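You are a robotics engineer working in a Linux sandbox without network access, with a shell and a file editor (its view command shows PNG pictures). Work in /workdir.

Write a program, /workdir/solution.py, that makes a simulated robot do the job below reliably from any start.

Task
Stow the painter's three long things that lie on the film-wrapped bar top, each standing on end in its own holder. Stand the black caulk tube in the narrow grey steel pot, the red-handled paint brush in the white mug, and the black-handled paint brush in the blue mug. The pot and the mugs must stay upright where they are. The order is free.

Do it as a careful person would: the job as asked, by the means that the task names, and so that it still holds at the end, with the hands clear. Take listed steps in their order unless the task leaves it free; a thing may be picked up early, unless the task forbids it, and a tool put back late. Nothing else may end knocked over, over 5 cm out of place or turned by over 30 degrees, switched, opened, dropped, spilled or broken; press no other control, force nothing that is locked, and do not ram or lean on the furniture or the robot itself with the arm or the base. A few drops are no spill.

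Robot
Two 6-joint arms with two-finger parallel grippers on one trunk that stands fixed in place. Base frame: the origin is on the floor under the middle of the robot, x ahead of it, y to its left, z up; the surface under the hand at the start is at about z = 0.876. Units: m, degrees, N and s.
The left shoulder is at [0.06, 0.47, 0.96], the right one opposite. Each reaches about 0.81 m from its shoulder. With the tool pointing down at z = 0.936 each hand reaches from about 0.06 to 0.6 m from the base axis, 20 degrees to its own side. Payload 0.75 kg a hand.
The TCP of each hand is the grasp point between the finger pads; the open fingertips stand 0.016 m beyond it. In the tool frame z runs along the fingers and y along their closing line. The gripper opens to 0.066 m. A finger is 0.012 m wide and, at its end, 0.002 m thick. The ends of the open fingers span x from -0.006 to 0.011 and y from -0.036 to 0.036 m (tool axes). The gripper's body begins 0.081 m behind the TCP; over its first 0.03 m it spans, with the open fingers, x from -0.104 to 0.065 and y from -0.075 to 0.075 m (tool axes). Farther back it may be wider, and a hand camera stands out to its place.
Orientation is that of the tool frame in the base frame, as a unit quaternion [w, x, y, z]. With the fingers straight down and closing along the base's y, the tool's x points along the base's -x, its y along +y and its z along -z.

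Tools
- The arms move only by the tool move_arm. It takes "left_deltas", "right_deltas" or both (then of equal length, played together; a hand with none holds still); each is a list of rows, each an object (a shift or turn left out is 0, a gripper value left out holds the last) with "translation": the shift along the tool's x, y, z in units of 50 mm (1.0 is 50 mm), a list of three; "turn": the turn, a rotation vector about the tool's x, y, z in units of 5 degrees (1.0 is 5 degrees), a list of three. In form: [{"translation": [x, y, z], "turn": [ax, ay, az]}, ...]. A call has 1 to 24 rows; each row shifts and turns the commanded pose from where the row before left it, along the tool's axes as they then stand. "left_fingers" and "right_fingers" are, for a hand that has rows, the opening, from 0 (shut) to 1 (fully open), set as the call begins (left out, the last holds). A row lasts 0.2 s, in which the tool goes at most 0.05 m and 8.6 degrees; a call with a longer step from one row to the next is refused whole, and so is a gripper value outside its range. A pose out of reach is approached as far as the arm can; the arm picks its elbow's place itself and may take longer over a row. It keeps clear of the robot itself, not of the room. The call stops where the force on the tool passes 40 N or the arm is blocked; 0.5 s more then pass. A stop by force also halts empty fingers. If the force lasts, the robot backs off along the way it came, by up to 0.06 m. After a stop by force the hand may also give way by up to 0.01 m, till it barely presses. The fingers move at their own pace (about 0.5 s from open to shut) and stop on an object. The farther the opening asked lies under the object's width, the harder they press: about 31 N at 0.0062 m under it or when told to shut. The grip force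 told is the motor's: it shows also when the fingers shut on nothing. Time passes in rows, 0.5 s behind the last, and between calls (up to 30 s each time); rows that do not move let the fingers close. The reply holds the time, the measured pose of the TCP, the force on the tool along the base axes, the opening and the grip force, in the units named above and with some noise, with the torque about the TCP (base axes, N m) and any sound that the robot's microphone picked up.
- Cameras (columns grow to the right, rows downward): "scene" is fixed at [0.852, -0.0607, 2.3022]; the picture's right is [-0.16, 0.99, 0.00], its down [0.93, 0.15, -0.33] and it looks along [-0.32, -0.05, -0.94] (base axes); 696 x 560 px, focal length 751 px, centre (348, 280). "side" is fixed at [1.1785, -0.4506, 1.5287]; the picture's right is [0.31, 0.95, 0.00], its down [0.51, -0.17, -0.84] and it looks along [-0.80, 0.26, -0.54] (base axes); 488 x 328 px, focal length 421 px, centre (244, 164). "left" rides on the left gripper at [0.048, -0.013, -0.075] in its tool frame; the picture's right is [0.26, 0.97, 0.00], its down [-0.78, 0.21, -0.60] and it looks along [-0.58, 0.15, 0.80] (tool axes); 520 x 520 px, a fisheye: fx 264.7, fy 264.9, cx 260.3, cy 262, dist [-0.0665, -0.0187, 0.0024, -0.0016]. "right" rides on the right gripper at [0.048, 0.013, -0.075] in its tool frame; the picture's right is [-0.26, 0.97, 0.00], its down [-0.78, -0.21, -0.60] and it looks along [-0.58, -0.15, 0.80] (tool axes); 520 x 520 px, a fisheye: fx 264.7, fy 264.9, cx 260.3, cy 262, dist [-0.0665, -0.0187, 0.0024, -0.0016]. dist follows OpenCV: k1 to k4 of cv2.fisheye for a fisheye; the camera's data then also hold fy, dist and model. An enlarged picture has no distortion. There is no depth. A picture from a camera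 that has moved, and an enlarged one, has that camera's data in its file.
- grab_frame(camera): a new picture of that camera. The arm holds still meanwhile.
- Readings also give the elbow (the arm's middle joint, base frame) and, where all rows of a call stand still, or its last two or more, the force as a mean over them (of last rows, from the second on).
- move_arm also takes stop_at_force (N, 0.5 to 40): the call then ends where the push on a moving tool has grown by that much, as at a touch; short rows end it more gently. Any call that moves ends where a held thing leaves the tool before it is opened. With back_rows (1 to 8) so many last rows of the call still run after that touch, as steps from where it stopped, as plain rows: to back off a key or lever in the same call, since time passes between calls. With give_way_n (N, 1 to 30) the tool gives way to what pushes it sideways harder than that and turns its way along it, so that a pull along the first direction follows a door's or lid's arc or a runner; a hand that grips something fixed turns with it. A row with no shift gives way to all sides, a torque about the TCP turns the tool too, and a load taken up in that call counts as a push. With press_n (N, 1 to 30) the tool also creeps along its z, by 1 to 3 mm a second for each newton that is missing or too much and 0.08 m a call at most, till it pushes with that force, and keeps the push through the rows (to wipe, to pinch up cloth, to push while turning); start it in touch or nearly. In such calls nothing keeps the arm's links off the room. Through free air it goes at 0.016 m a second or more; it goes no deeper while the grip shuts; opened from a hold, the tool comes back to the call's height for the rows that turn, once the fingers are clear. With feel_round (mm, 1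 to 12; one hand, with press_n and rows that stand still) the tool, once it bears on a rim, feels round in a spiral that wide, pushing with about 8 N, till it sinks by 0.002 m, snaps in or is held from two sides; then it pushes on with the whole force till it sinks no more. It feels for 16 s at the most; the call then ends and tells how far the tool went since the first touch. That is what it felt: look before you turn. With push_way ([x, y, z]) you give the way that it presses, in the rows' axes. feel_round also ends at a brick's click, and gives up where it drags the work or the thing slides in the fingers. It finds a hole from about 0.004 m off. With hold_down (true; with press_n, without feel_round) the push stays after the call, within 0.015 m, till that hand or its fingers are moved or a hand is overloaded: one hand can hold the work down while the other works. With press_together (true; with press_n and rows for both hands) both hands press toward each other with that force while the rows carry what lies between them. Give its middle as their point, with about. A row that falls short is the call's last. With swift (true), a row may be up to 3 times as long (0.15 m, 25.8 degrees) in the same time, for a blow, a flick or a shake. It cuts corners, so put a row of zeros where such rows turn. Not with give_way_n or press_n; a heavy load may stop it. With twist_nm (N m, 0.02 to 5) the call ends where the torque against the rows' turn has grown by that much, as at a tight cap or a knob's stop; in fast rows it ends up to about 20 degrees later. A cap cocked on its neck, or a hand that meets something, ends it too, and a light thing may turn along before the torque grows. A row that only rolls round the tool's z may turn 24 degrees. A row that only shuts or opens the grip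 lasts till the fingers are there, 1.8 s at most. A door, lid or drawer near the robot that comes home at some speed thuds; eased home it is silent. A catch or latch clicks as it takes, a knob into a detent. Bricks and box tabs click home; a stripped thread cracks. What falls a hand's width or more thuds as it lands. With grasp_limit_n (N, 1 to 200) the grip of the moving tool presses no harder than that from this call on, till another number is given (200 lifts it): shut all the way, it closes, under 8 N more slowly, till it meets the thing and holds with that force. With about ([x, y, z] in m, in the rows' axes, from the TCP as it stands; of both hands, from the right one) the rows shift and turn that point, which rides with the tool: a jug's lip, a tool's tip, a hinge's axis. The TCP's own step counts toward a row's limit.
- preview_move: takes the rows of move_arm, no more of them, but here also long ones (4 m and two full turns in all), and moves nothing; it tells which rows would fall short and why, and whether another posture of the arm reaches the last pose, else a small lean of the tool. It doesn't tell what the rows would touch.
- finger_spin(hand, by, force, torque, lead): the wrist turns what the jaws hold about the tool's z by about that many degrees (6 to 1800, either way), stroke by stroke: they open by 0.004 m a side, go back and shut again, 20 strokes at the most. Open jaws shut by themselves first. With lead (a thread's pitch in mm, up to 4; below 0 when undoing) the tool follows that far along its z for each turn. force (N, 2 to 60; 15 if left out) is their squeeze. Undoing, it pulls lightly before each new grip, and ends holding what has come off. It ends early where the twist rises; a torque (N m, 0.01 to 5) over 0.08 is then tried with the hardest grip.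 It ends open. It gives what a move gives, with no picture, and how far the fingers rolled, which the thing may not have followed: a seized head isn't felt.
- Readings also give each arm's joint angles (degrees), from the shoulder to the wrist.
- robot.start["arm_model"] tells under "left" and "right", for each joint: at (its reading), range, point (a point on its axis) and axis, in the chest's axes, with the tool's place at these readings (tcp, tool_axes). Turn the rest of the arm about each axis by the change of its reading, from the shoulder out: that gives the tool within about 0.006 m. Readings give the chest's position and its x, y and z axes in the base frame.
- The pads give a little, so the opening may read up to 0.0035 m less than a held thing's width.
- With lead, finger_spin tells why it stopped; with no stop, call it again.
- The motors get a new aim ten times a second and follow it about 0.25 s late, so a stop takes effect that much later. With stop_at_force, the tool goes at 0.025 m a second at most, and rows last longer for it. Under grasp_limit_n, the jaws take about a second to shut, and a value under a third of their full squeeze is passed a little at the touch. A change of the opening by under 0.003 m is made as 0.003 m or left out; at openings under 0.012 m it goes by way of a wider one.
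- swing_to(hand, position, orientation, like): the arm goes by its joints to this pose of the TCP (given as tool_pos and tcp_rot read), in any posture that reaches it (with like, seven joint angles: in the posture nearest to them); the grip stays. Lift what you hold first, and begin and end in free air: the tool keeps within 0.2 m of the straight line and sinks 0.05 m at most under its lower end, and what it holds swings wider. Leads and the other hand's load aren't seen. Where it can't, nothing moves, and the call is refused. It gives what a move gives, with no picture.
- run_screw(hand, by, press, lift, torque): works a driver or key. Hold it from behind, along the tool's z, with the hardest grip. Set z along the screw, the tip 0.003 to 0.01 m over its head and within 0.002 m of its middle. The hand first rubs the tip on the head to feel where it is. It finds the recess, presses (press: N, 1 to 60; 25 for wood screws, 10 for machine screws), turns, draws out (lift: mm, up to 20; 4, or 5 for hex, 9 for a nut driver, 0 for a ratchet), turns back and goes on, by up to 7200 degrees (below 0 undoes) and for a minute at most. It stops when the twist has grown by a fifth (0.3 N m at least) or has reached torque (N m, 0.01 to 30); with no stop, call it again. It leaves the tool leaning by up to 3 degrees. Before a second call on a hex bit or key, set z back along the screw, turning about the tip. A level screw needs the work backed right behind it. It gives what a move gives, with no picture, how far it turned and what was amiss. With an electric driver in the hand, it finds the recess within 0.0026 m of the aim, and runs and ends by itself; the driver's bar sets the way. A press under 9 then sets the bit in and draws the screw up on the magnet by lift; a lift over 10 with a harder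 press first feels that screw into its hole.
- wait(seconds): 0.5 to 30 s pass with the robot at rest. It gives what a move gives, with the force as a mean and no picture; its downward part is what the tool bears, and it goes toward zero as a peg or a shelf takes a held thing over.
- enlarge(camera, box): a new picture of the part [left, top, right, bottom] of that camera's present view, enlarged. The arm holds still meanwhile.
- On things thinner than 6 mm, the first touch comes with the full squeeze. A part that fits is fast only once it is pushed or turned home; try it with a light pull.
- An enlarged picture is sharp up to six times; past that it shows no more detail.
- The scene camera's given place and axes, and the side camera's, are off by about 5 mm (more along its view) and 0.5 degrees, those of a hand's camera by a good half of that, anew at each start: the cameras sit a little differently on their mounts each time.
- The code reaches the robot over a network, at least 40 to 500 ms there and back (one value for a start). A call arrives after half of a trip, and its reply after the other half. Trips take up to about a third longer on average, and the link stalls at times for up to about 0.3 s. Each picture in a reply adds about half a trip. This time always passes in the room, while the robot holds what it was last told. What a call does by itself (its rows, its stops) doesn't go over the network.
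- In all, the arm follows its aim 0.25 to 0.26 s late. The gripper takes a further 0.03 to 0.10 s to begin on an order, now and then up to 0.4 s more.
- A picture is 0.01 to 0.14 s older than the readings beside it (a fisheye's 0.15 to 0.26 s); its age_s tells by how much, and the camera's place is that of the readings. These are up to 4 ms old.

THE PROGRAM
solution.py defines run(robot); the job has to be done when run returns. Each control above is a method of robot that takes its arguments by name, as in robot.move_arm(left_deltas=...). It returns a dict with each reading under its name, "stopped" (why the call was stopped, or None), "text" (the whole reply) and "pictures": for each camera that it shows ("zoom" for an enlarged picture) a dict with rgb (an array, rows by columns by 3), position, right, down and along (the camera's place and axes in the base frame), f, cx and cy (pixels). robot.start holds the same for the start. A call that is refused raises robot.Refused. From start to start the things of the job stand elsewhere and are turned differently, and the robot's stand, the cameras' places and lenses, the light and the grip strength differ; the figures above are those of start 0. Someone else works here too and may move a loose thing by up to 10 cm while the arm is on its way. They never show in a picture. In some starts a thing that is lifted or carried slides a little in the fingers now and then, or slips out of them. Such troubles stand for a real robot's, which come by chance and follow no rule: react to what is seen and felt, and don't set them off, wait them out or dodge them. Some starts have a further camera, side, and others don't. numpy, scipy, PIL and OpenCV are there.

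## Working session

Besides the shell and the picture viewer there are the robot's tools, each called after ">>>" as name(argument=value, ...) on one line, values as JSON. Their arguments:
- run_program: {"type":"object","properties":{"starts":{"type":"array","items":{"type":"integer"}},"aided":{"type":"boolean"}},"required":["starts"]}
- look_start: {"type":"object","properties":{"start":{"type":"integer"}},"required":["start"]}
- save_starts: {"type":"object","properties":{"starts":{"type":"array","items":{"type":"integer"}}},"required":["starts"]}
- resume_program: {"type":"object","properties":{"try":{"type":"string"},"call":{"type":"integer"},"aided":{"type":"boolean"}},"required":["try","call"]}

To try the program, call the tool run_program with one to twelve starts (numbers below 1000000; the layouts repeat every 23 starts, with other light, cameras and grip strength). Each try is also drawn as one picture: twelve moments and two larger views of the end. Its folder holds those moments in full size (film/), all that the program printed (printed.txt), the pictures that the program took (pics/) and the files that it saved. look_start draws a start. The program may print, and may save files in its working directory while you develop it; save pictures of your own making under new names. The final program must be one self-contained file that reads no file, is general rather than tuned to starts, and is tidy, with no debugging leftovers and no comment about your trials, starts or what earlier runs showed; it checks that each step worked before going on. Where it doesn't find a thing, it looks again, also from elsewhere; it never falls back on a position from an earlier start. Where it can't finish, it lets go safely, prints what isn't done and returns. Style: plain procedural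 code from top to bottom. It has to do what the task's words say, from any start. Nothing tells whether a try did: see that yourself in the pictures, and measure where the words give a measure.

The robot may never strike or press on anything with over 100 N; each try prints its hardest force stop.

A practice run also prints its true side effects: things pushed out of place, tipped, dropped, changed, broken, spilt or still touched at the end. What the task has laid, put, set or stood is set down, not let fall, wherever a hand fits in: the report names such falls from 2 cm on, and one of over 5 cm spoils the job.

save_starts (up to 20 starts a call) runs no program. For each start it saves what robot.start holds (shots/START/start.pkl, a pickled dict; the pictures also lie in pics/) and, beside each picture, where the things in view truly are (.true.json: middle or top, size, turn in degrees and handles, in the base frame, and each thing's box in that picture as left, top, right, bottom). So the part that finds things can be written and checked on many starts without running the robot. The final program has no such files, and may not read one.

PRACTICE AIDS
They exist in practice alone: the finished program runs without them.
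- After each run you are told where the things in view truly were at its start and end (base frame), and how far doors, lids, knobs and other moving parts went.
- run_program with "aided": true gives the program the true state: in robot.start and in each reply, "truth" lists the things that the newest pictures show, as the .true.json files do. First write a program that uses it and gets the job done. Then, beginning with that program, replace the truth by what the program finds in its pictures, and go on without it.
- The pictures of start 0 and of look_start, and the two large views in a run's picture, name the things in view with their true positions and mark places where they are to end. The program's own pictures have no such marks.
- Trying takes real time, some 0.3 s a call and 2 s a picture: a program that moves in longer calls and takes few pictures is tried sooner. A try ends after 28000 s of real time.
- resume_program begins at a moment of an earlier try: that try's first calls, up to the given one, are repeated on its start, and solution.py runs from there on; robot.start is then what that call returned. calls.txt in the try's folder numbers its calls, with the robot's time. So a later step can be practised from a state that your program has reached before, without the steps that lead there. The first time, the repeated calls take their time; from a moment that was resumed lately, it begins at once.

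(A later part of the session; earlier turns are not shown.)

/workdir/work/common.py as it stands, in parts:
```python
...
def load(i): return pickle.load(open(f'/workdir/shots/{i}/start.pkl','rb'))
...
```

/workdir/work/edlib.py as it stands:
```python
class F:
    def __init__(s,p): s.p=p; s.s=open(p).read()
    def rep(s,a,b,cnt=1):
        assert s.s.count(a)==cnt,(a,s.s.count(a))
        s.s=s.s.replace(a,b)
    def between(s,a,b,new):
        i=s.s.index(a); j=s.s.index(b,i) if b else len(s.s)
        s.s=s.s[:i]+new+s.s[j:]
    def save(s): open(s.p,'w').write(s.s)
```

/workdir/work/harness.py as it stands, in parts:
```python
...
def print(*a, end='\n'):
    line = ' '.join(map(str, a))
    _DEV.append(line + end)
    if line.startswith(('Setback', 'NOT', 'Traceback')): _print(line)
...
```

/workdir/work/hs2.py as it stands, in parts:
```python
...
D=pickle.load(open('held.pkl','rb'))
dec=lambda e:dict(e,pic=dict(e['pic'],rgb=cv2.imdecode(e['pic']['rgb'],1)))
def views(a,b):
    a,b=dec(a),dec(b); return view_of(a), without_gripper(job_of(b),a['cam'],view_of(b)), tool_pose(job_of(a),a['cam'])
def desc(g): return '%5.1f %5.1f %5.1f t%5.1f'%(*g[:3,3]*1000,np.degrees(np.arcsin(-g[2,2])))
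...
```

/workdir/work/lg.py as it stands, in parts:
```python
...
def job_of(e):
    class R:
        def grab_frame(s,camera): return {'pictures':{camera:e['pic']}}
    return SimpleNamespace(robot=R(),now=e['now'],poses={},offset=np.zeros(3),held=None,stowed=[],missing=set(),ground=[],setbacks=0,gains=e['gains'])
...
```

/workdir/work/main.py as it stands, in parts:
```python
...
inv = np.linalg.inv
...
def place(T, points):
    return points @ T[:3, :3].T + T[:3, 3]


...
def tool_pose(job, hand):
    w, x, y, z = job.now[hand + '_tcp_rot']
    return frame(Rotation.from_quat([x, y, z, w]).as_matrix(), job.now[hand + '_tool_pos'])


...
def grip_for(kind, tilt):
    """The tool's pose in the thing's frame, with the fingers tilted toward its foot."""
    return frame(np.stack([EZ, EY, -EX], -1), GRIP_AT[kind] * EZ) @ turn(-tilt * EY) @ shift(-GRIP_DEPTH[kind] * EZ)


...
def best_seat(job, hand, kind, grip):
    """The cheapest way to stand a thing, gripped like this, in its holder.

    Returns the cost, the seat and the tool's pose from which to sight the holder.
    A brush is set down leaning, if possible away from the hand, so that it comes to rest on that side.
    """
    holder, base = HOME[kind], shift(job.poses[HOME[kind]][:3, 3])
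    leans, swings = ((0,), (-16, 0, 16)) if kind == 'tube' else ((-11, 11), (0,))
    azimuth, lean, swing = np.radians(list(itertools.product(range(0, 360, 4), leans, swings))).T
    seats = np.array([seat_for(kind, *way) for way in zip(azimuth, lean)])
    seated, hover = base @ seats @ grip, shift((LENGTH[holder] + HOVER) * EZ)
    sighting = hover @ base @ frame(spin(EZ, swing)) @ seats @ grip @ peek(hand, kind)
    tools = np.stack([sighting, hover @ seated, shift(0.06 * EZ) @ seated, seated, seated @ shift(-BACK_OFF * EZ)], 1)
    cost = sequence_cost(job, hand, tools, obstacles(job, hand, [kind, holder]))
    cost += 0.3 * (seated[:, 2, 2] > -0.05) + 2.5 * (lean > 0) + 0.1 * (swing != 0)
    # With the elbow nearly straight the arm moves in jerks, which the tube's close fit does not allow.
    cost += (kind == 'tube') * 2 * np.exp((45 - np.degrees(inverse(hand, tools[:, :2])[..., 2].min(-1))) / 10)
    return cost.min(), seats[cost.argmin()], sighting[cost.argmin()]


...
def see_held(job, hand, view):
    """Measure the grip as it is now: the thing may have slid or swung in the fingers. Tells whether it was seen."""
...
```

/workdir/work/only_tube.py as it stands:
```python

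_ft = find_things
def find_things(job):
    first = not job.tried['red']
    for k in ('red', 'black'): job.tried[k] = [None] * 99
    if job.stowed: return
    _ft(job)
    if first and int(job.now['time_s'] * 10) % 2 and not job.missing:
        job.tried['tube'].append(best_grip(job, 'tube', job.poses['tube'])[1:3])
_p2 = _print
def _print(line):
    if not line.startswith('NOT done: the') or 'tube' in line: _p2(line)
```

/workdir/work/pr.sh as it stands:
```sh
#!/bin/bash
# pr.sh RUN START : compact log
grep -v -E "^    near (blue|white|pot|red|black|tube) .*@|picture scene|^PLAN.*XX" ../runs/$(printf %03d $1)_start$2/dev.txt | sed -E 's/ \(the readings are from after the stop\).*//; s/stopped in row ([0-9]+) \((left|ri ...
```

```bash
cd /workdir/work; python3 - <<'EOF'
from edlib import F
f=F('main.py')
f.rep("[..., 2].min(-1))) / 10)","[..., 2].min(-1))) / 7)")
f.save()
EOF
(OMP_NUM_THREADS=1 python3 t19.py 0 > o1.txt & OMP_NUM_THREADS=1 python3 t19.py 1 > o2.txt; wait); cat o1.txt o2.txt | sort -n | cut -c1-66
cat > hs3.py <<'EOF'
from hs2 import *
import main
for run,a,b in D[int(sys.argv[1])::int(sys.argv[2])]:
    view,close,tool=views(a,b); old=inv(b['fits'][0][3])@tool
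    main.close_view=lambda *x:close
    job=job_of(dec(a)); job.held='tube'; job.grip=grip_for('tube',np.radians(10))
    ok=see_held(job,a['cam'],view)
    d=np.linalg.norm(inv(job.grip)[:3,3]-inv(old)[:3,3])*1000
    if not ok or d>1.5: print(run,a['n'],ok,desc(job.grip),'| old',desc(old),'foot moved %.1f'%d,flush=True)
EOF
(OMP_NUM_THREADS=1 python3 hs3.py 0 2 > o1.txt & OMP_NUM_THREADS=1 python3 hs3.py 1 2 > o2.txt; wait); cat o1.txt o2.txt | sort
```

```text
 0 pot [ 0.51 -0.56] | tub r c 0.2 t 15 az 108 el 92 wall  57 | bl
 1 pot [ 0.63 -0.4 ] | tub r c 0.5 t 15 az 136 el 70 wall  61 | bl
 2 pot [ 0.67 -0.39] | tub r c 0.7 t 15 az 144 el 65 wall  51 | bl
 3 pot [ 0.48 -0.45] | tub r c 0.2 t 15 az 116 el 96 wall  85 | bl
 4 pot [ 0.54 -0.24] | tub r c 1.0 t 15 az 144 el 69 wall 139 | bl
 5 pot [ 0.54 -0.44] | tub r c 0.6 t 15 az 116 el 78 wall 155 | bl
 6 pot [ 0.64 -0.28] | tub r c 1.2 t 15 az 148 el 59 wall  61 | bl
 7 pot [ 0.66 -0.31] | tub r c 1.2 t 15 az 152 el 62 wall  25 | bl
 8 pot [ 0.58 -0.3 ] | tub r c 0.6 t 15 az 136 el 67 wall  68 | bl
 9 pot [ 0.61 -0.4 ] | tub r c 1.4 t 25 az 136 el 70 wall  81 | bl
10 pot [ 0.65 -0.34] | tub r c 0.9 t 15 az 144 el 62 wall  18 | bl
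11 pot [ 0.54 -0.28] | tub r c 0.8 t 15 az 140 el 76 wall 141 | bl
12 pot [ 0.54 -0.34] | tub r c 0.7 t 15 az 128 el 74 wall 148 | bl
13 pot [ 0.54 -0.34] | tub r c 0.7 t 15 az 128 el 74 wall 148 | bl
14 pot [ 0.54 -0.28] | tub r c 0.8 t 15 az 140 el 76 wall 141 | bl
15 pot [ 0.6  -0.45] | tub r c 0.4 t 15 az 132 el 80 wall  13 | bl
16 pot [ 0.62 -0.39] | tub r c 0.6 t 15 az 136 el 71 wall  79 | bl
17 pot [ 0.54 -0.34] | tub r c 0.7 t 15 az 128 el 74 wall 148 | bl
18 pot [ 0.64 -0.3 ] | tub r c 1.1 t 15 az 148 el 60 wall  48 | bl
19 pot [ 0.58 -0.36] | tub r c 0.6 t 15 az 136 el 76 wall  19 | bl
20 pot [ 0.57 -0.33] | tub r c 0.5 t 15 az 136 el 75 wall 135 | bl
21 pot [ 0.59 -0.32] | tub r c 0.6 t 15 az 136 el 67 wall  49 | bl
25:119 24 True  -4.3  -2.9 119.7 t 14.0 | old  -0.2  -2.2 121.5 t 12.0 foot moved 1.7
28:156 22 True  28.4   4.9 113.1 t -1.7 | old 180.5 -85.1 319.6 t-46.3 foot moved 344.6
28:156 26 True  28.7   5.3 113.2 t -1.5 | old  22.1   3.8 119.7 t  3.3 foot moved 5.3
28:156 30 True  26.0   5.3 114.6 t -0.0 | old  21.6   4.1 120.9 t  3.5 foot moved 5.6
28:156 363 True  -5.2   2.6 124.0 t 17.6 | old   2.5   0.9 129.8 t 14.1 foot moved 5.6
28:156 53 True  25.8   4.6 121.2 t -0.8 | old  76.8  47.1 135.7 t  3.3 foot moved 75.1
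28:156 57 True  25.8   5.2 121.0 t -1.0 | old  21.8   3.7 123.3 t  1.4 foot moved 1.7
28:156 87 True  28.6   5.0 126.7 t -1.1 | old  72.3  60.1 145.3 t  0.4 foot moved 73.1
28:200 46 True   4.1   3.0 121.7 t  5.0 | old   6.7   0.1 117.6 t  3.1 foot moved 4.2
```

```bash
cd /workdir/work; sed -i 's/+ 0.1 \* (swing != 0)/+ 0.25 * (swing != 0)/' main.py
(OMP_NUM_THREADS=1 python3 t19.py 0 > o1.txt & OMP_NUM_THREADS=1 python3 t19.py 1 > o2.txt; wait); cat o1.txt o2.txt | sort -n | cut -c1-66; awk 'length>120' main.py; cat main.py harness.py only_tube.py > ../solution.py
```

```text
 0 pot [ 0.51 -0.56] | tub r c 0.2 t 15 az 108 el 92 wall  57 | bl
 1 pot [ 0.63 -0.4 ] | tub r c 0.6 t 15 az 136 el 70 wall  61 | bl
 2 pot [ 0.67 -0.39] | tub r c 0.9 t 15 az 144 el 65 wall  51 | bl
 3 pot [ 0.48 -0.45] | tub r c 0.2 t 15 az 116 el 96 wall  85 | bl
 4 pot [ 0.54 -0.24] | tub r c 1.1 t 15 az 144 el 69 wall 139 | bl
 5 pot [ 0.54 -0.44] | tub r c 0.6 t 15 az 116 el 78 wall 155 | bl
 6 pot [ 0.64 -0.28] | tub r c 1.3 t 15 az 148 el 59 wall  61 | bl
 7 pot [ 0.66 -0.31] | tub r c 1.4 t 15 az 152 el 62 wall  25 | bl
 8 pot [ 0.58 -0.3 ] | tub r c 0.8 t 15 az 136 el 67 wall  68 | bl
 9 pot [ 0.61 -0.4 ] | tub r c 1.6 t 25 az 136 el 70 wall  81 | bl
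10 pot [ 0.65 -0.34] | tub r c 1.1 t 15 az 144 el 62 wall  18 | bl
11 pot [ 0.54 -0.28] | tub r c 0.9 t 15 az 132 el 67 wall 145 | bl
12 pot [ 0.54 -0.34] | tub r c 0.7 t 15 az 128 el 74 wall 148 | bl
13 pot [ 0.54 -0.34] | tub r c 0.7 t 15 az 128 el 74 wall 148 | bl
14 pot [ 0.54 -0.28] | tub r c 0.9 t 15 az 132 el 67 wall 145 | bl
15 pot [ 0.6  -0.45] | tub r c 0.4 t 15 az 120 el 67 wall  20 | bl
16 pot [ 0.62 -0.39] | tub r c 0.7 t 15 az 136 el 71 wall  79 | bl
17 pot [ 0.54 -0.34] | tub r c 0.7 t 15 az 128 el 74 wall 148 | bl
18 pot [ 0.64 -0.3 ] | tub r c 1.3 t 15 az 148 el 60 wall  48 | bl
19 pot [ 0.58 -0.36] | tub r c 0.7 t 15 az 136 el 76 wall  19 | bl
20 pot [ 0.57 -0.33] | tub r c 0.7 t 15 az 136 el 75 wall 135 | bl
21 pot [ 0.59 -0.32] | tub r c 0.8 t 15 az 136 el 67 wall  49 | bl
```

>>> run_program(starts=[156,179,154,177,163,209,7,10,107,6,111,113], aided=true)

```text
start 156: the program ran to its end; ended at 113 s after 74 calls; force stops 0; side effects: none; picture: runs/029_start156/film.png
truly, at the start (base frame, m): latex caulk tube middle [0.49, -0.141, 0.903], turned 90.0 degrees; stick pot top [0.643, -0.295, 0.88], turned 134.0 degrees; sash brush middle [0.441, 0.25, 0.895], turned -180.0 degrees; mug top [0.49, 0.408, 0.883], turned 0.0 degrees; paint brush middle [0.439, 0.17, 0.895], turned -180.0 degrees; mug top [0.6, 0.16, 0.892], turned 0.0 degrees; mug middle [0.617, 0.16, 0.933], turned 0.0 degrees; mug middle [0.508, 0.408, 0.923], turned 0.0 degrees
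truly, at the end (base frame, m): latex caulk tube middle [0.644, -0.294, 1.02], turned -38.0 degrees; stick pot top [0.643, -0.295, 0.88], turned 134.0 degrees; sash brush middle [0.441, 0.25, 0.895], turned -180.0 degrees; mug top [0.49, 0.408, 0.883], turned 0.0 degrees; paint brush middle [0.439, 0.17, 0.895], turned -180.0 degrees; mug top [0.6, 0.16, 0.892], turned 0.0 degrees; stirrer pot middle [0.643, -0.295, 0.926], turned 134.0 degrees; mug middle [0.617, 0.16, 0.933], turned 0.0 degrees; switch plate middle [0.94, -0.177, 0.777], turned -180.0 degrees

start 179: the program ran to its end; ended at 141 s after 62 calls; force stops 0; side effects: stick pot was pushed out of place; picture: runs/029_start179/film.png
truly, at the start (base frame, m): latex caulk tube middle [0.49, -0.141, 0.903], turned 90.0 degrees; stick pot top [0.643, -0.295, 0.88], turned 134.0 degrees; sash brush middle [0.441, 0.25, 0.895], turned -180.0 degrees; mug top [0.49, 0.408, 0.883], turned 0.0 degrees; paint brush middle [0.439, 0.17, 0.895], turned -180.0 degrees; mug top [0.6, 0.16, 0.892], turned 0.0 degrees; mug middle [0.508, 0.408, 0.923], turned 0.0 degrees; mug middle [0.617, 0.16, 0.933], turned 0.0 degrees
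truly, at the end (base frame, m): latex caulk tube middle [0.579, -0.346, 0.9], turned -112.0 degrees; stick pot top [0.893, -0.21, 0.779], turned 86.0 degrees; sash brush middle [0.441, 0.25, 0.895], turned -180.0 degrees; mug top [0.49, 0.408, 0.883], turned 0.0 degrees; paint brush middle [0.439, 0.17, 0.895], turned -180.0 degrees; mug top [0.6, 0.16, 0.892], turned 0.0 degrees; mug middle [0.508, 0.408, 0.923], turned 0.0 degrees
Setback: the caulk tube is not where it was.
Setback: the caulk tube is not where it was.
Setback: the caulk tube slipped out of the fingers.
NOT done: the caulk tube in the steel pot.

start 154: the program ran to its end; ended at 94 s after 74 calls; force stops 0; side effects: none; picture: runs/029_start154/film.png
truly, at the start (base frame, m): latex caulk tube middle [0.54, -0.241, 0.903], turned 90.0 degrees; sash brush middle [0.377, 0.275, 0.886], turned -48.0 degrees; mug top [0.54, 0.308, 0.883], turned 0.0 degrees; paint brush middle [0.489, 0.07, 0.895], turned -180.0 degrees; mug top [0.65, 0.06, 0.892], turned 0.0 degrees; mug middle [0.558, 0.308, 0.923], turned 0.0 degrees; mug middle [0.667, 0.06, 0.933], turned 0.0 degrees
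truly, at the end (base frame, m): latex caulk tube middle [0.623, -0.392, 1.02], turned -48.0 degrees; stick pot top [0.622, -0.392, 0.88], turned 92.0 degrees; sash brush middle [0.377, 0.275, 0.886], turned -48.0 degrees; mug top [0.54, 0.308, 0.883], turned 0.0 degrees; paint brush middle [0.489, 0.07, 0.895], turned -180.0 degrees; mug top [0.65, 0.06, 0.892], turned 0.0 degrees; stirrer pot middle [0.622, -0.392, 0.926], turned 92.0 degrees; mug middle [0.667, 0.06, 0.933], turned 0.0 degrees

start 177: the program ran to its end; ended at 102 s after 79 calls; force stops 0; side effects: none; picture: runs/029_start177/film.png
truly, at the start (base frame, m): latex caulk tube middle [0.54, -0.241, 0.903], turned 90.0 degrees; stick pot top [0.622, -0.392, 0.88], turned 92.0 degrees; sash brush middle [0.377, 0.275, 0.886], turned -48.0 degrees; mug top [0.54, 0.308, 0.883], turned 0.0 degrees; paint brush middle [0.489, 0.07, 0.895], turned -180.0 degrees; mug top [0.65, 0.06, 0.892], turned 0.0 degrees; mug middle [0.558, 0.308, 0.923], turned 0.0 degrees; mug middle [0.667, 0.06, 0.933], turned 0.0 degrees
truly, at the end (base frame, m): latex caulk tube middle [0.624, -0.393, 1.02], turned -41.0 degrees; stick pot top [0.622, -0.392, 0.88], turned 92.0 degrees; sash brush middle [0.377, 0.275, 0.886], turned -48.0 degrees; mug top [0.54, 0.308, 0.883], turned 0.0 degrees; paint brush middle [0.489, 0.07, 0.895], turned -180.0 degrees; mug top [0.65, 0.06, 0.892], turned 0.0 degrees; stirrer pot middle [0.622, -0.392, 0.926], turned 92.0 degrees; mug middle [0.667, 0.06, 0.933], turned 0.0 degrees

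start 163: the program ran to its end; ended at 101 s after 76 calls; force stops 0; side effects: none; picture: runs/029_start163/film.png
truly, at the start (base frame, m): latex caulk tube middle [0.49, -0.241, 0.903], turned 90.0 degrees; stick pot top [0.666, -0.391, 0.88], turned 124.0 degrees; sash brush middle [0.442, 0.15, 0.895], turned 180.0 degrees; mug top [0.49, 0.307, 0.883], turned 0.0 degrees; paint brush middle [0.439, 0.07, 0.895], turned -180.0 degrees; mug top [0.6, 0.06, 0.892], turned 0.0 degrees; mug middle [0.508, 0.307, 0.923], turned 0.0 degrees; mug middle [0.617, 0.06, 0.933], turned 0.0 degrees
truly, at the end (base frame, m): latex caulk tube middle [0.667, -0.392, 1.02], turned -35.0 degrees; stick pot top [0.665, -0.391, 0.88], turned 124.0 degrees; sash brush middle [0.442, 0.15, 0.895], turned 180.0 degrees; mug top [0.49, 0.307, 0.883], turned 0.0 degrees; paint brush middle [0.439, 0.07, 0.895], turned -180.0 degrees; mug top [0.6, 0.06, 0.892], turned 0.0 degrees; stirrer pot middle [0.665, -0.391, 0.926], turned 124.0 degrees; mug middle [0.617, 0.06, 0.933], turned 0.0 degrees; mug middle [0.508, 0.307, 0.923], turned 0.0 degrees; switch plate middle [0.94, -0.277, 0.777], turned 180.0 degrees

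start 209: the program ran to its end; ended at 101 s after 80 calls; force stops 0; side effects: none; picture: runs/029_start209/film.png
truly, at the start (base frame, m): latex caulk tube middle [0.49, -0.241, 0.903], turned 90.0 degrees; stick pot top [0.666, -0.391, 0.88], turned 124.0 degrees; sash brush middle [0.442, 0.15, 0.895], turned 180.0 degrees; mug top [0.49, 0.307, 0.883], turned 0.0 degrees; paint brush middle [0.439, 0.07, 0.895], turned -180.0 degrees; mug top [0.6, 0.06, 0.892], turned 0.0 degrees; mug middle [0.508, 0.307, 0.923], turned 0.0 degrees; mug middle [0.617, 0.06, 0.933], turned 0.0 degrees
truly, at the end (base frame, m): latex caulk tube middle [0.666, -0.39, 1.02], turned -41.0 degrees; stick pot top [0.666, -0.391, 0.88], turned 124.0 degrees; sash brush middle [0.442, 0.15, 0.895], turned 180.0 degrees; mug top [0.49, 0.307, 0.883], turned 0.0 degrees; paint brush middle [0.439, 0.07, 0.895], turned -180.0 degrees; mug top [0.6, 0.06, 0.892], turned 0.0 degrees; stirrer pot middle [0.666, -0.391, 0.926], turned 124.0 degrees; mug middle [0.617, 0.06, 0.933], turned 0.0 degrees; mug middle [0.508, 0.307, 0.923], turned 0.0 degrees; switch plate middle [0.94, -0.277, 0.777], turned 180.0 degrees

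start 7: the program ran to its end; ended at 107 s after 81 calls; force stops 0; side effects: none; picture: runs/029_start7/film.png
truly, at the start (base frame, m): latex caulk tube middle [0.49, -0.141, 0.903], turned 90.0 degrees; stick pot top [0.658, -0.306, 0.88], turned -14.0 degrees; sash brush middle [0.473, 0.194, 0.894], turned -91.0 degrees; paint brush middle [0.411, 0.078, 0.895], turned -87.0 degrees; mug top [0.6, 0.16, 0.892], turned 0.0 degrees; mug middle [0.617, 0.16, 0.933], turned 0.0 degrees; mug middle [0.508, 0.407, 0.923], turned 0.0 degrees
truly, at the end (base frame, m): latex caulk tube middle [0.656, -0.304, 1.02], turned -27.0 degrees; stick pot top [0.657, -0.305, 0.88], turned -15.0 degrees; sash brush middle [0.473, 0.194, 0.894], turned -91.0 degrees; paint brush middle [0.411, 0.078, 0.895], turned -87.0 degrees; mug top [0.6, 0.16, 0.892], turned 0.0 degrees; stirrer pot middle [0.657, -0.305, 0.926], turned -15.0 degrees; mug middle [0.617, 0.16, 0.933], turned 0.0 degrees; mug middle [0.508, 0.407, 0.923], turned 0.0 degrees

start 10: the program ran to its end; ended at 112 s after 84 calls; force stops 0; side effects: none; picture: runs/029_start10/film.png
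truly, at the start (base frame, m): latex caulk tube middle [0.49, -0.141, 0.903], turned 90.0 degrees; stick pot top [0.648, -0.337, 0.88], turned -10.0 degrees; sash brush middle [0.442, 0.25, 0.895], turned 180.0 degrees; mug top [0.49, 0.407, 0.883], turned 0.0 degrees; paint brush middle [0.41, 0.099, 0.895], turned -77.0 degrees; mug top [0.6, 0.16, 0.892], turned 0.0 degrees; mug middle [0.508, 0.407, 0.923], turned 0.0 degrees; mug middle [0.617, 0.16, 0.933], turned 0.0 degrees
truly, at the end (base frame, m): latex caulk tube middle [0.648, -0.339, 1.02], turned -18.0 degrees; stick pot top [0.648, -0.337, 0.88], turned -10.0 degrees; sash brush middle [0.442, 0.25, 0.895], turned 180.0 degrees; mug top [0.49, 0.407, 0.883], turned 0.0 degrees; paint brush middle [0.41, 0.099, 0.895], turned -77.0 degrees; mug top [0.6, 0.16, 0.892], turned 0.0 degrees; stirrer pot middle [0.648, -0.337, 0.926], turned -10.0 degrees; mug middle [0.617, 0.16, 0.933], turned 0.0 degrees; switch plate middle [0.94, -0.177, 0.777], turned 180.0 degrees
Setback: the caulk tube is not where it was.

start 107: the program ran to its end; ended at 116 s after 95 calls; force stops 0; side effects: none; picture: runs/029_start107/film.png
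truly, at the start (base frame, m): latex caulk tube middle [0.49, -0.241, 0.903], turned 90.0 degrees; stick pot top [0.603, -0.453, 0.88], turned 46.0 degrees; sash brush middle [0.441, 0.15, 0.895], turned -180.0 degrees; mug top [0.49, 0.308, 0.883], turned 0.0 degrees; paint brush middle [0.439, 0.07, 0.895], turned -180.0 degrees; mug top [0.6, 0.06, 0.892], turned 0.0 degrees; mug middle [0.508, 0.308, 0.923], turned 0.0 degrees; mug middle [0.617, 0.06, 0.933], turned 0.0 degrees
truly, at the end (base frame, m): latex caulk tube middle [0.604, -0.453, 1.02], turned -68.0 degrees; stick pot top [0.603, -0.453, 0.88], turned 46.0 degrees; sash brush middle [0.441, 0.15, 0.895], turned -180.0 degrees; mug top [0.49, 0.308, 0.883], turned 0.0 degrees; paint brush middle [0.439, 0.07, 0.895], turned -180.0 degrees; mug top [0.6, 0.06, 0.892], turned 0.0 degrees; stirrer pot middle [0.603, -0.453, 0.926], turned 46.0 degrees; mug middle [0.508, 0.308, 0.923], turned 0.0 degrees; mug middle [0.617, 0.06, 0.933], turned 0.0 degrees
Setback: the caulk tube did not go into the steel pot.

start 6: the program ran to its end; ended at 103 s after 75 calls; force stops 0; side effects: none; picture: runs/029_start6/film.png
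truly, at the start (base frame, m): latex caulk tube middle [0.49, -0.141, 0.903], turned 90.0 degrees; stick pot top [0.638, -0.283, 0.88], turned -113.0 degrees; sash brush middle [0.442, 0.25, 0.895], turned 180.0 degrees; paint brush middle [0.439, 0.17, 0.895], turned -180.0 degrees; mug top [0.6, 0.16, 0.892], turned 0.0 degrees; mug middle [0.508, 0.407, 0.923], turned 0.0 degrees; mug middle [0.617, 0.16, 0.933], turned 0.0 degrees; stirrer pot middle [0.638, -0.283, 0.926], turned -113.0 degrees
truly, at the end (base frame, m): latex caulk tube middle [0.638, -0.283, 1.02], turned -27.0 degrees; stick pot top [0.638, -0.283, 0.88], turned -113.0 degrees; sash brush middle [0.442, 0.25, 0.895], turned 180.0 degrees; paint brush middle [0.439, 0.17, 0.895], turned -180.0 degrees; mug top [0.6, 0.16, 0.892], turned 0.0 degrees; stirrer pot middle [0.638, -0.283, 0.926], turned -113.0 degrees; mug middle [0.617, 0.16, 0.933], turned 0.0 degrees

start 111: the program ran to its end; ended at 132 s after 85 calls; force stops 0; side effects: none; picture: runs/029_start111/film.png
truly, at the start (base frame, m): latex caulk tube middle [0.49, -0.141, 0.903], turned 90.0 degrees; stick pot top [0.583, -0.356, 0.88], turned -96.0 degrees; sash brush middle [0.334, 0.37, 0.887], turned -41.0 degrees; mug top [0.49, 0.407, 0.883], turned 0.0 degrees; paint brush middle [0.455, 0.129, 0.895], turned -81.0 degrees; mug top [0.6, 0.16, 0.892], turned 0.0 degrees; mug middle [0.508, 0.407, 0.923], turned 0.0 degrees; stirrer pot middle [0.583, -0.356, 0.926], turned -96.0 degrees; mug middle [0.617, 0.16, 0.933], turned 0.0 degrees
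truly, at the end (base frame, m): latex caulk tube middle [0.585, -0.356, 1.02], turned -46.0 degrees; stick pot top [0.584, -0.356, 0.88], turned -97.0 degrees; sash brush middle [0.334, 0.37, 0.887], turned -41.0 degrees; mug top [0.49, 0.407, 0.883], turned 0.0 degrees; paint brush middle [0.455, 0.129, 0.895], turned -81.0 degrees; mug top [0.6, 0.16, 0.892], turned 0.0 degrees; stirrer pot middle [0.584, -0.356, 0.926], turned -97.0 degrees
Setback: the caulk tube moved in the fingers.

start 113: the program ran to its end; ended at 116 s after 85 calls; force stops 0; side effects: none; picture: runs/029_start113/film.png
truly, at the start (base frame, m): latex caulk tube middle [0.49, -0.141, 0.903], turned 90.0 degrees; stick pot top [0.59, -0.317, 0.88], turned 22.0 degrees; sash brush middle [0.442, 0.25, 0.895], turned 180.0 degrees; paint brush middle [0.439, 0.17, 0.895], turned -180.0 degrees; mug top [0.6, 0.16, 0.892], turned 0.0 degrees; mug middle [0.508, 0.407, 0.923], turned 0.0 degrees; mug middle [0.617, 0.16, 0.933], turned 0.0 degrees; stirrer pot middle [0.59, -0.317, 0.926], turned 22.0 degrees
truly, at the end (base frame, m): latex caulk tube middle [0.591, -0.317, 1.02], turned 57.0 degrees; stick pot top [0.59, -0.317, 0.88], turned 22.0 degrees; sash brush middle [0.442, 0.25, 0.895], turned 180.0 degrees; paint brush middle [0.439, 0.17, 0.895], turned -180.0 degrees; mug top [0.6, 0.16, 0.892], turned 0.0 degrees; stirrer pot middle [0.59, -0.317, 0.926], turned 22.0 degrees; mug middle [0.617, 0.16, 0.933], turned 0.0 degrees; mug middle [0.508, 0.407, 0.923], turned 0.0 degrees
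Setback: the caulk tube is not where it was.
```

```bash
cd /workdir/work; ./pr.sh 29 179 | cut -c1-220 | head -70; cat /workdir/runs/029_start179/calls.txt | cut -c1-160 | sed -n 15,50p
```

```text
    bar blue 0.84 [593.,162.,977.] ax[-0.018,-0.004,1.]
    bar white 0.78 [488.,405.,975.] ax[0.004,-0.014,1.]
    bar pot 0.83 [635.,-296.,975.] ax[0.009,-0.008,1.]
    bar tube 0.74 [484.,-118.,903.] ax[-0.008,-1.,-0.023]
    bar red 0.91 [399.,252.,892.] ax[-0.996,-0.016,0.09]
    bar black 0.65 [396.,174.,892.] ax[-0.999,0.024,0.027]
    broom 0.76 [633.,335.,966.] ax[0.642,-0.163,-0.749]
PLAN tube cost 1.15 right tilt 15 at 0.118 way 1
PLAN tube cost 1.60 right tilt 5 at 0.118 way 1
  #6 picture right
    near tube 0.64 [491.,-117.,903.] ax[0.053,-0.998,-0.037]
  #8 picture right
    near tube 0.04 [509.,-127.,903.] ax[0.022,-0.996,-0.082]
Setback: the caulk tube is not where it was.
    near tube 0.05 [499.,-107.,903.] ax[0.186,-0.982,0.013]
    bar tube 0.57 [517.,-200.,902.] ax[-0.129,-0.991,0.031]
PLAN tube cost 1.63 right tilt 15 at 0.118 way 1
  #13 picture right
    near tube 0.31 [512.,-197.,904.] ax[0.031,-0.999,-0.025]
    bar tube 0.43 [671.,286.,902.] ax[0.395,0.915,-0.078]
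    bar tube 0.11 [502.,-319.,997.] ax[0.008,0.023,1.]
Setback: the caulk tube is not where it was.
    bar tube 0.57 [517.,-200.,902.] ax[-0.128,-0.991,0.029]
PLAN tube cost 1.84 right tilt 5 at 0.118 way 1
  #18 picture right
    near tube 0.62 [525.,-198.,899.] ax[-0.071,-0.997,0.008]
  #22 picture right
    near tube 0.50 [522.,-198.,900.] ax[-0.116,-0.993,0.008]
  #25 picture right
    near tube 0.53 [527.,-199.,899.] ax[-0.075,-0.997,0.001]
    offset [5.3,0.5,0.]
    CREEP short -4.4 Fz -0 z 895.2
    EASE z 895.2 Fz -0
  #33 t64 right rows 4 {'right_fingers': 0} pos [526.2,-199.1,894.2] F [5.,2.,6.] w 0.0433  
  #36 t73 right rows 21 {} pos [553.2,-263.3,1109.2] F [-0.,-0.,-0.] w 0.0000 stopped in row 18 (right hand): the held thing left the tool; the commanded pose is now the 
Setback: the caulk tube slipped out of the fingers.
  #37 t74 right rows 4 {'right_fingers': 1} pos [553.2,-263.3,1109.3] F [-0.,-2.,0.] w 0.0658  
    near pot 0.10 [623.,-316.,979.] ax[0.002,-0.001,1.]
    bar pot 0.42 [626.,146.,979.] ax[0.003,0.001,1.]
    bar tube 0.54 [553.,-337.,901.] ax[0.923,-0.383,-0.026]
  #41 picture side
    bar pot 0.34 [450.,688.,979.] ax[0.002,0.008,1.]
  #44 picture left
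    bar pot 0.36 [736.,-122.,977.] ax[0.023,-0.001,1.]
  #50 picture left
    bar pot 0.50 [588.,140.,979.] ax[0.002,0.004,1.]
  #55 picture right
    bar pot 0.36 [595.,119.,979.] ax[0.,-0.006,1.]
  #60 picture right
    bar pot 0.36 [584.,79.,979.] ax[0.001,-0.004,1.]
NOT done: the caulk tube in the steel pot.
NOT done: the black-handled brush in the blue mug.
NOT done: the red-handled brush in the white mug.
END latex caulk tube [0.579, -0.346, 0.9] tilt 90 [0.868, 0.932]
END sash brush [0.441, 0.25, 0.895] tilt 0 [0.886, 0.903]
END paint brush [0.439, 0.17, 0.895] tilt 0 [0.886, 0.903]
END mug [0.508, 0.408, 0.923] tilt 0 [0.876, 0.971]
15 40.2 s grab_frame
16 46.8 s move_arm
17 46.9 s grab_frame
18 47.5 s grab_frame
19 49.5 s move_arm
20 50.5 s move_arm
21 51.5 s move_arm
22 51.6 s grab_frame
23 53.0 s move_arm
24 54.0 s move_arm
25 54.1 s grab_frame
26 55.5 s move_arm
27 56.5 s move_arm
28 57.7 s move_arm
29 58.9 s move_arm
30 60.1 s move_arm
31 61.3 s move_arm
32 62.5 s move_arm
33 64.1 s move_arm
34 66.8 s move_arm
35 66.9 s grab_frame
36 72.7 s move_arm
37 74.5 s move_arm
38 80.5 s move_arm
39 81.3 s move_arm
40 81.4 s grab_frame
41 83.5 s grab_frame
42 89.8 s move_arm
43 90.5 s move_arm
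44 90.6 s grab_frame
45 96.9 s move_arm
46 97.7 s move_arm
47 98.7 s move_arm
48 104.6 s move_arm
49 105.4 s move_arm
50 105.5 s grab_frame
```

View /workdir/runs/029_start179/film.png

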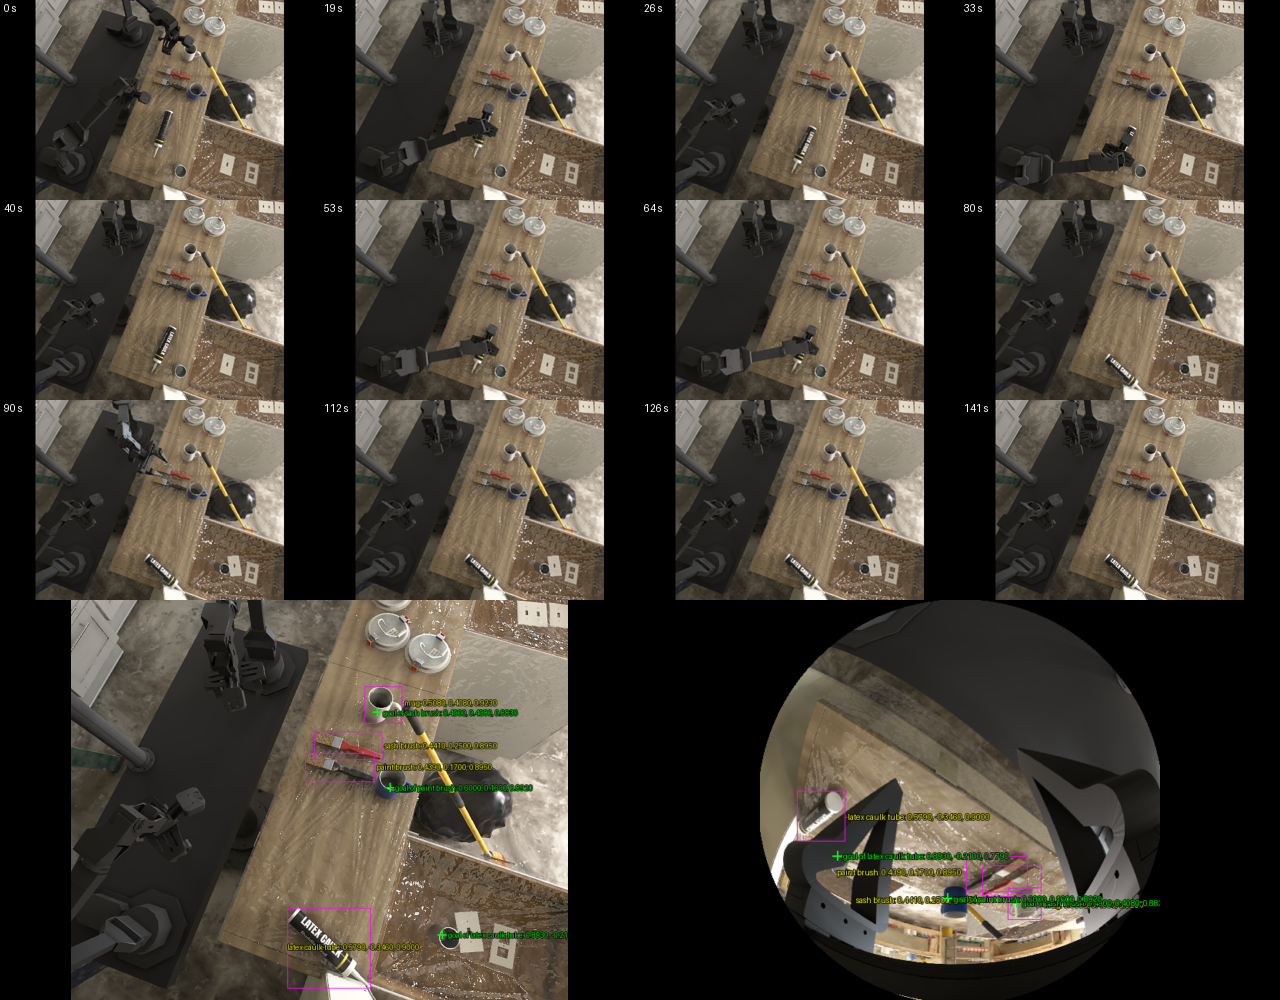

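```bash
cd /workdir/work; cat > u4.py <<'EOF'
import pickle,numpy as np,glob,sys
from main import *
for r,rng in (('029_start179',range(31,38)),):
    L=[e for e in pickle.load(open('/workdir/runs/%s/log.pkl'%r,'rb')) if e[0]=='call']
    for e in L:
        if e[1] in rng and e[2]=='move_arm':
            h='right'; tool=tool_pose(SimpleNamespace(now=e[4]),h)
            T=[t for t in e[4].get('truth') or [] if 'caulk' in t['name'] and 'centre' in t]
            print(' ',e[1],len(e[3][h+'_deltas']),e[4][h+'_width'],e[4][h+'_grasp_force'],e[4][h+'_tool_pos'],tool[:3,2].round(2),e[4]['time_s'],e[4][h+'_joint angles'],(place(inv(tool),np.array(T[0]['centre']))*1000).round() if T else '')
            if e[1]==36:
                print(e[4]['text'][:300]); print([l for l in e[4]['text'].split('\n') if 'sound' in l or 'thud' in l])
                for row in e[3]['right_deltas']: print('     ',(np.array(row['translation'])*50).round(0),(np.array(row.get('turn',[0,0,0]))*5).round(1))
EOF
python3 u4.py; OMP_NUM_THREADS=1 python3 lg.py 29:179 3 620 6 13 18 22 25 44
```

```text
  31 3 0.066 0.0 [0.527, -0.1998, 0.9049] [ 0.01  0.09 -1.  ] 61.3 [28.5, 38.8, 0.0, 61.2, 4.2, 77.3, -57.9] [23.  2.  3.]
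  32 3 0.066 0.1 [0.5265, -0.1988, 0.8952] [-0.    0.09 -1.  ] 62.5 [28.5, 39.7, 0.0, 61.7, 4.5, 76.5, -58.3] [23.  2. -7.]
  33 4 0.0433 33.0 [0.5262, -0.1991, 0.8942] [-0.    0.09 -1.  ] 64.1 [28.5, 39.8, 0.0, 61.7, 4.5, 76.5, -58.4] [23.  3. -7.]
  34 8 0.0451 33.0 [0.5252, -0.1863, 0.9469] [-0.02  0.08 -1.  ] 66.8 [29.8, 40.4, 0.0, 50.4, 4.2, 87.8, -56.1] [26.  1. 19.]
  36 21 0.0 25.2 [0.5532, -0.2633, 1.1092] [ 0.66 -0.68 -0.31] 72.7 [43.6, 29.4, 0.0, 64.7, -72.3, 88.3, -79.2] [-169.   60.  138.]
time_s: 72.7
left_tool_pos: [0.1382, 0.2015, 1.0988]
left_tcp_rot: [0.004, 0.48, 0.877, 0.005]
left_force: [0.1, 1.8, -1.8]
left_ft_torque: [-0.16, 0.01, -0.02]
left_width: 0.066
left_grasp_force: 0.0
left_joint angles: [74.3, -14.6, 0.0, 98.2, -0.7, 96.5, 16.8]
left_elbow: [0.0549, 0.4869, 1.265]
r
[]
      [-12.   4. -16.] [ 5.4  1.5 -1.8]
      [ -8.   1. -16.] [ 5.   1.6 -2. ]
      [ -4.  -1. -16.] [ 4.8  1.9 -2.4]
      [ -0.  -3. -13.] [ 4.   2.1 -2.6]
      [  4.  -4. -12.] [ 3.9  2.9 -3.3]
      [ 7. -4. -8.] [ 2.9  3.2 -3.5]
      [10. -3. -4.] [ 2.1  3.6 -3.8]
      [10. -1. -1.] [ 1.2  3.5 -3.6]
      [10.  0.  1.] [ 0.7  3.9 -4.1]
      [8. 1. 2.] [ 0.1  3.9 -4. ]
      [7. 2. 2.] [-0.2  4.  -4.1]
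      [6. 1. 2.] [-0.2  4.1 -3.9]
      [ 6. -0.  0.] [-0.1  4.4 -3.5]
      [ 9. -1. -0.] [ 0.1  4.8 -2.9]
      [14. -1.  2.] [ 0.1  5.1 -2.2]
      [17. -0.  5.] [-0.2  5.1 -1.6]
      [21.  2. 10.] [-0.8  5.5 -1.6]
      [19.  4. 12.] [-1.2  4.9 -1.6]
      [18.  6. 15.] [-1.7  4.6 -1.7]
      [16.  7. 16.] [-1.9  4.1 -1.8]
      [0 0 0] [0 0 0]
  37 4 0.0658 0.0 [0.5532, -0.2633, 1.1093] [ 0.66 -0.68 -0.3 ] 74.5 [43.6, 29.4, 0.0, 64.7, -72.3, 88.3, -79.2] [-170.   60.  137.]
```

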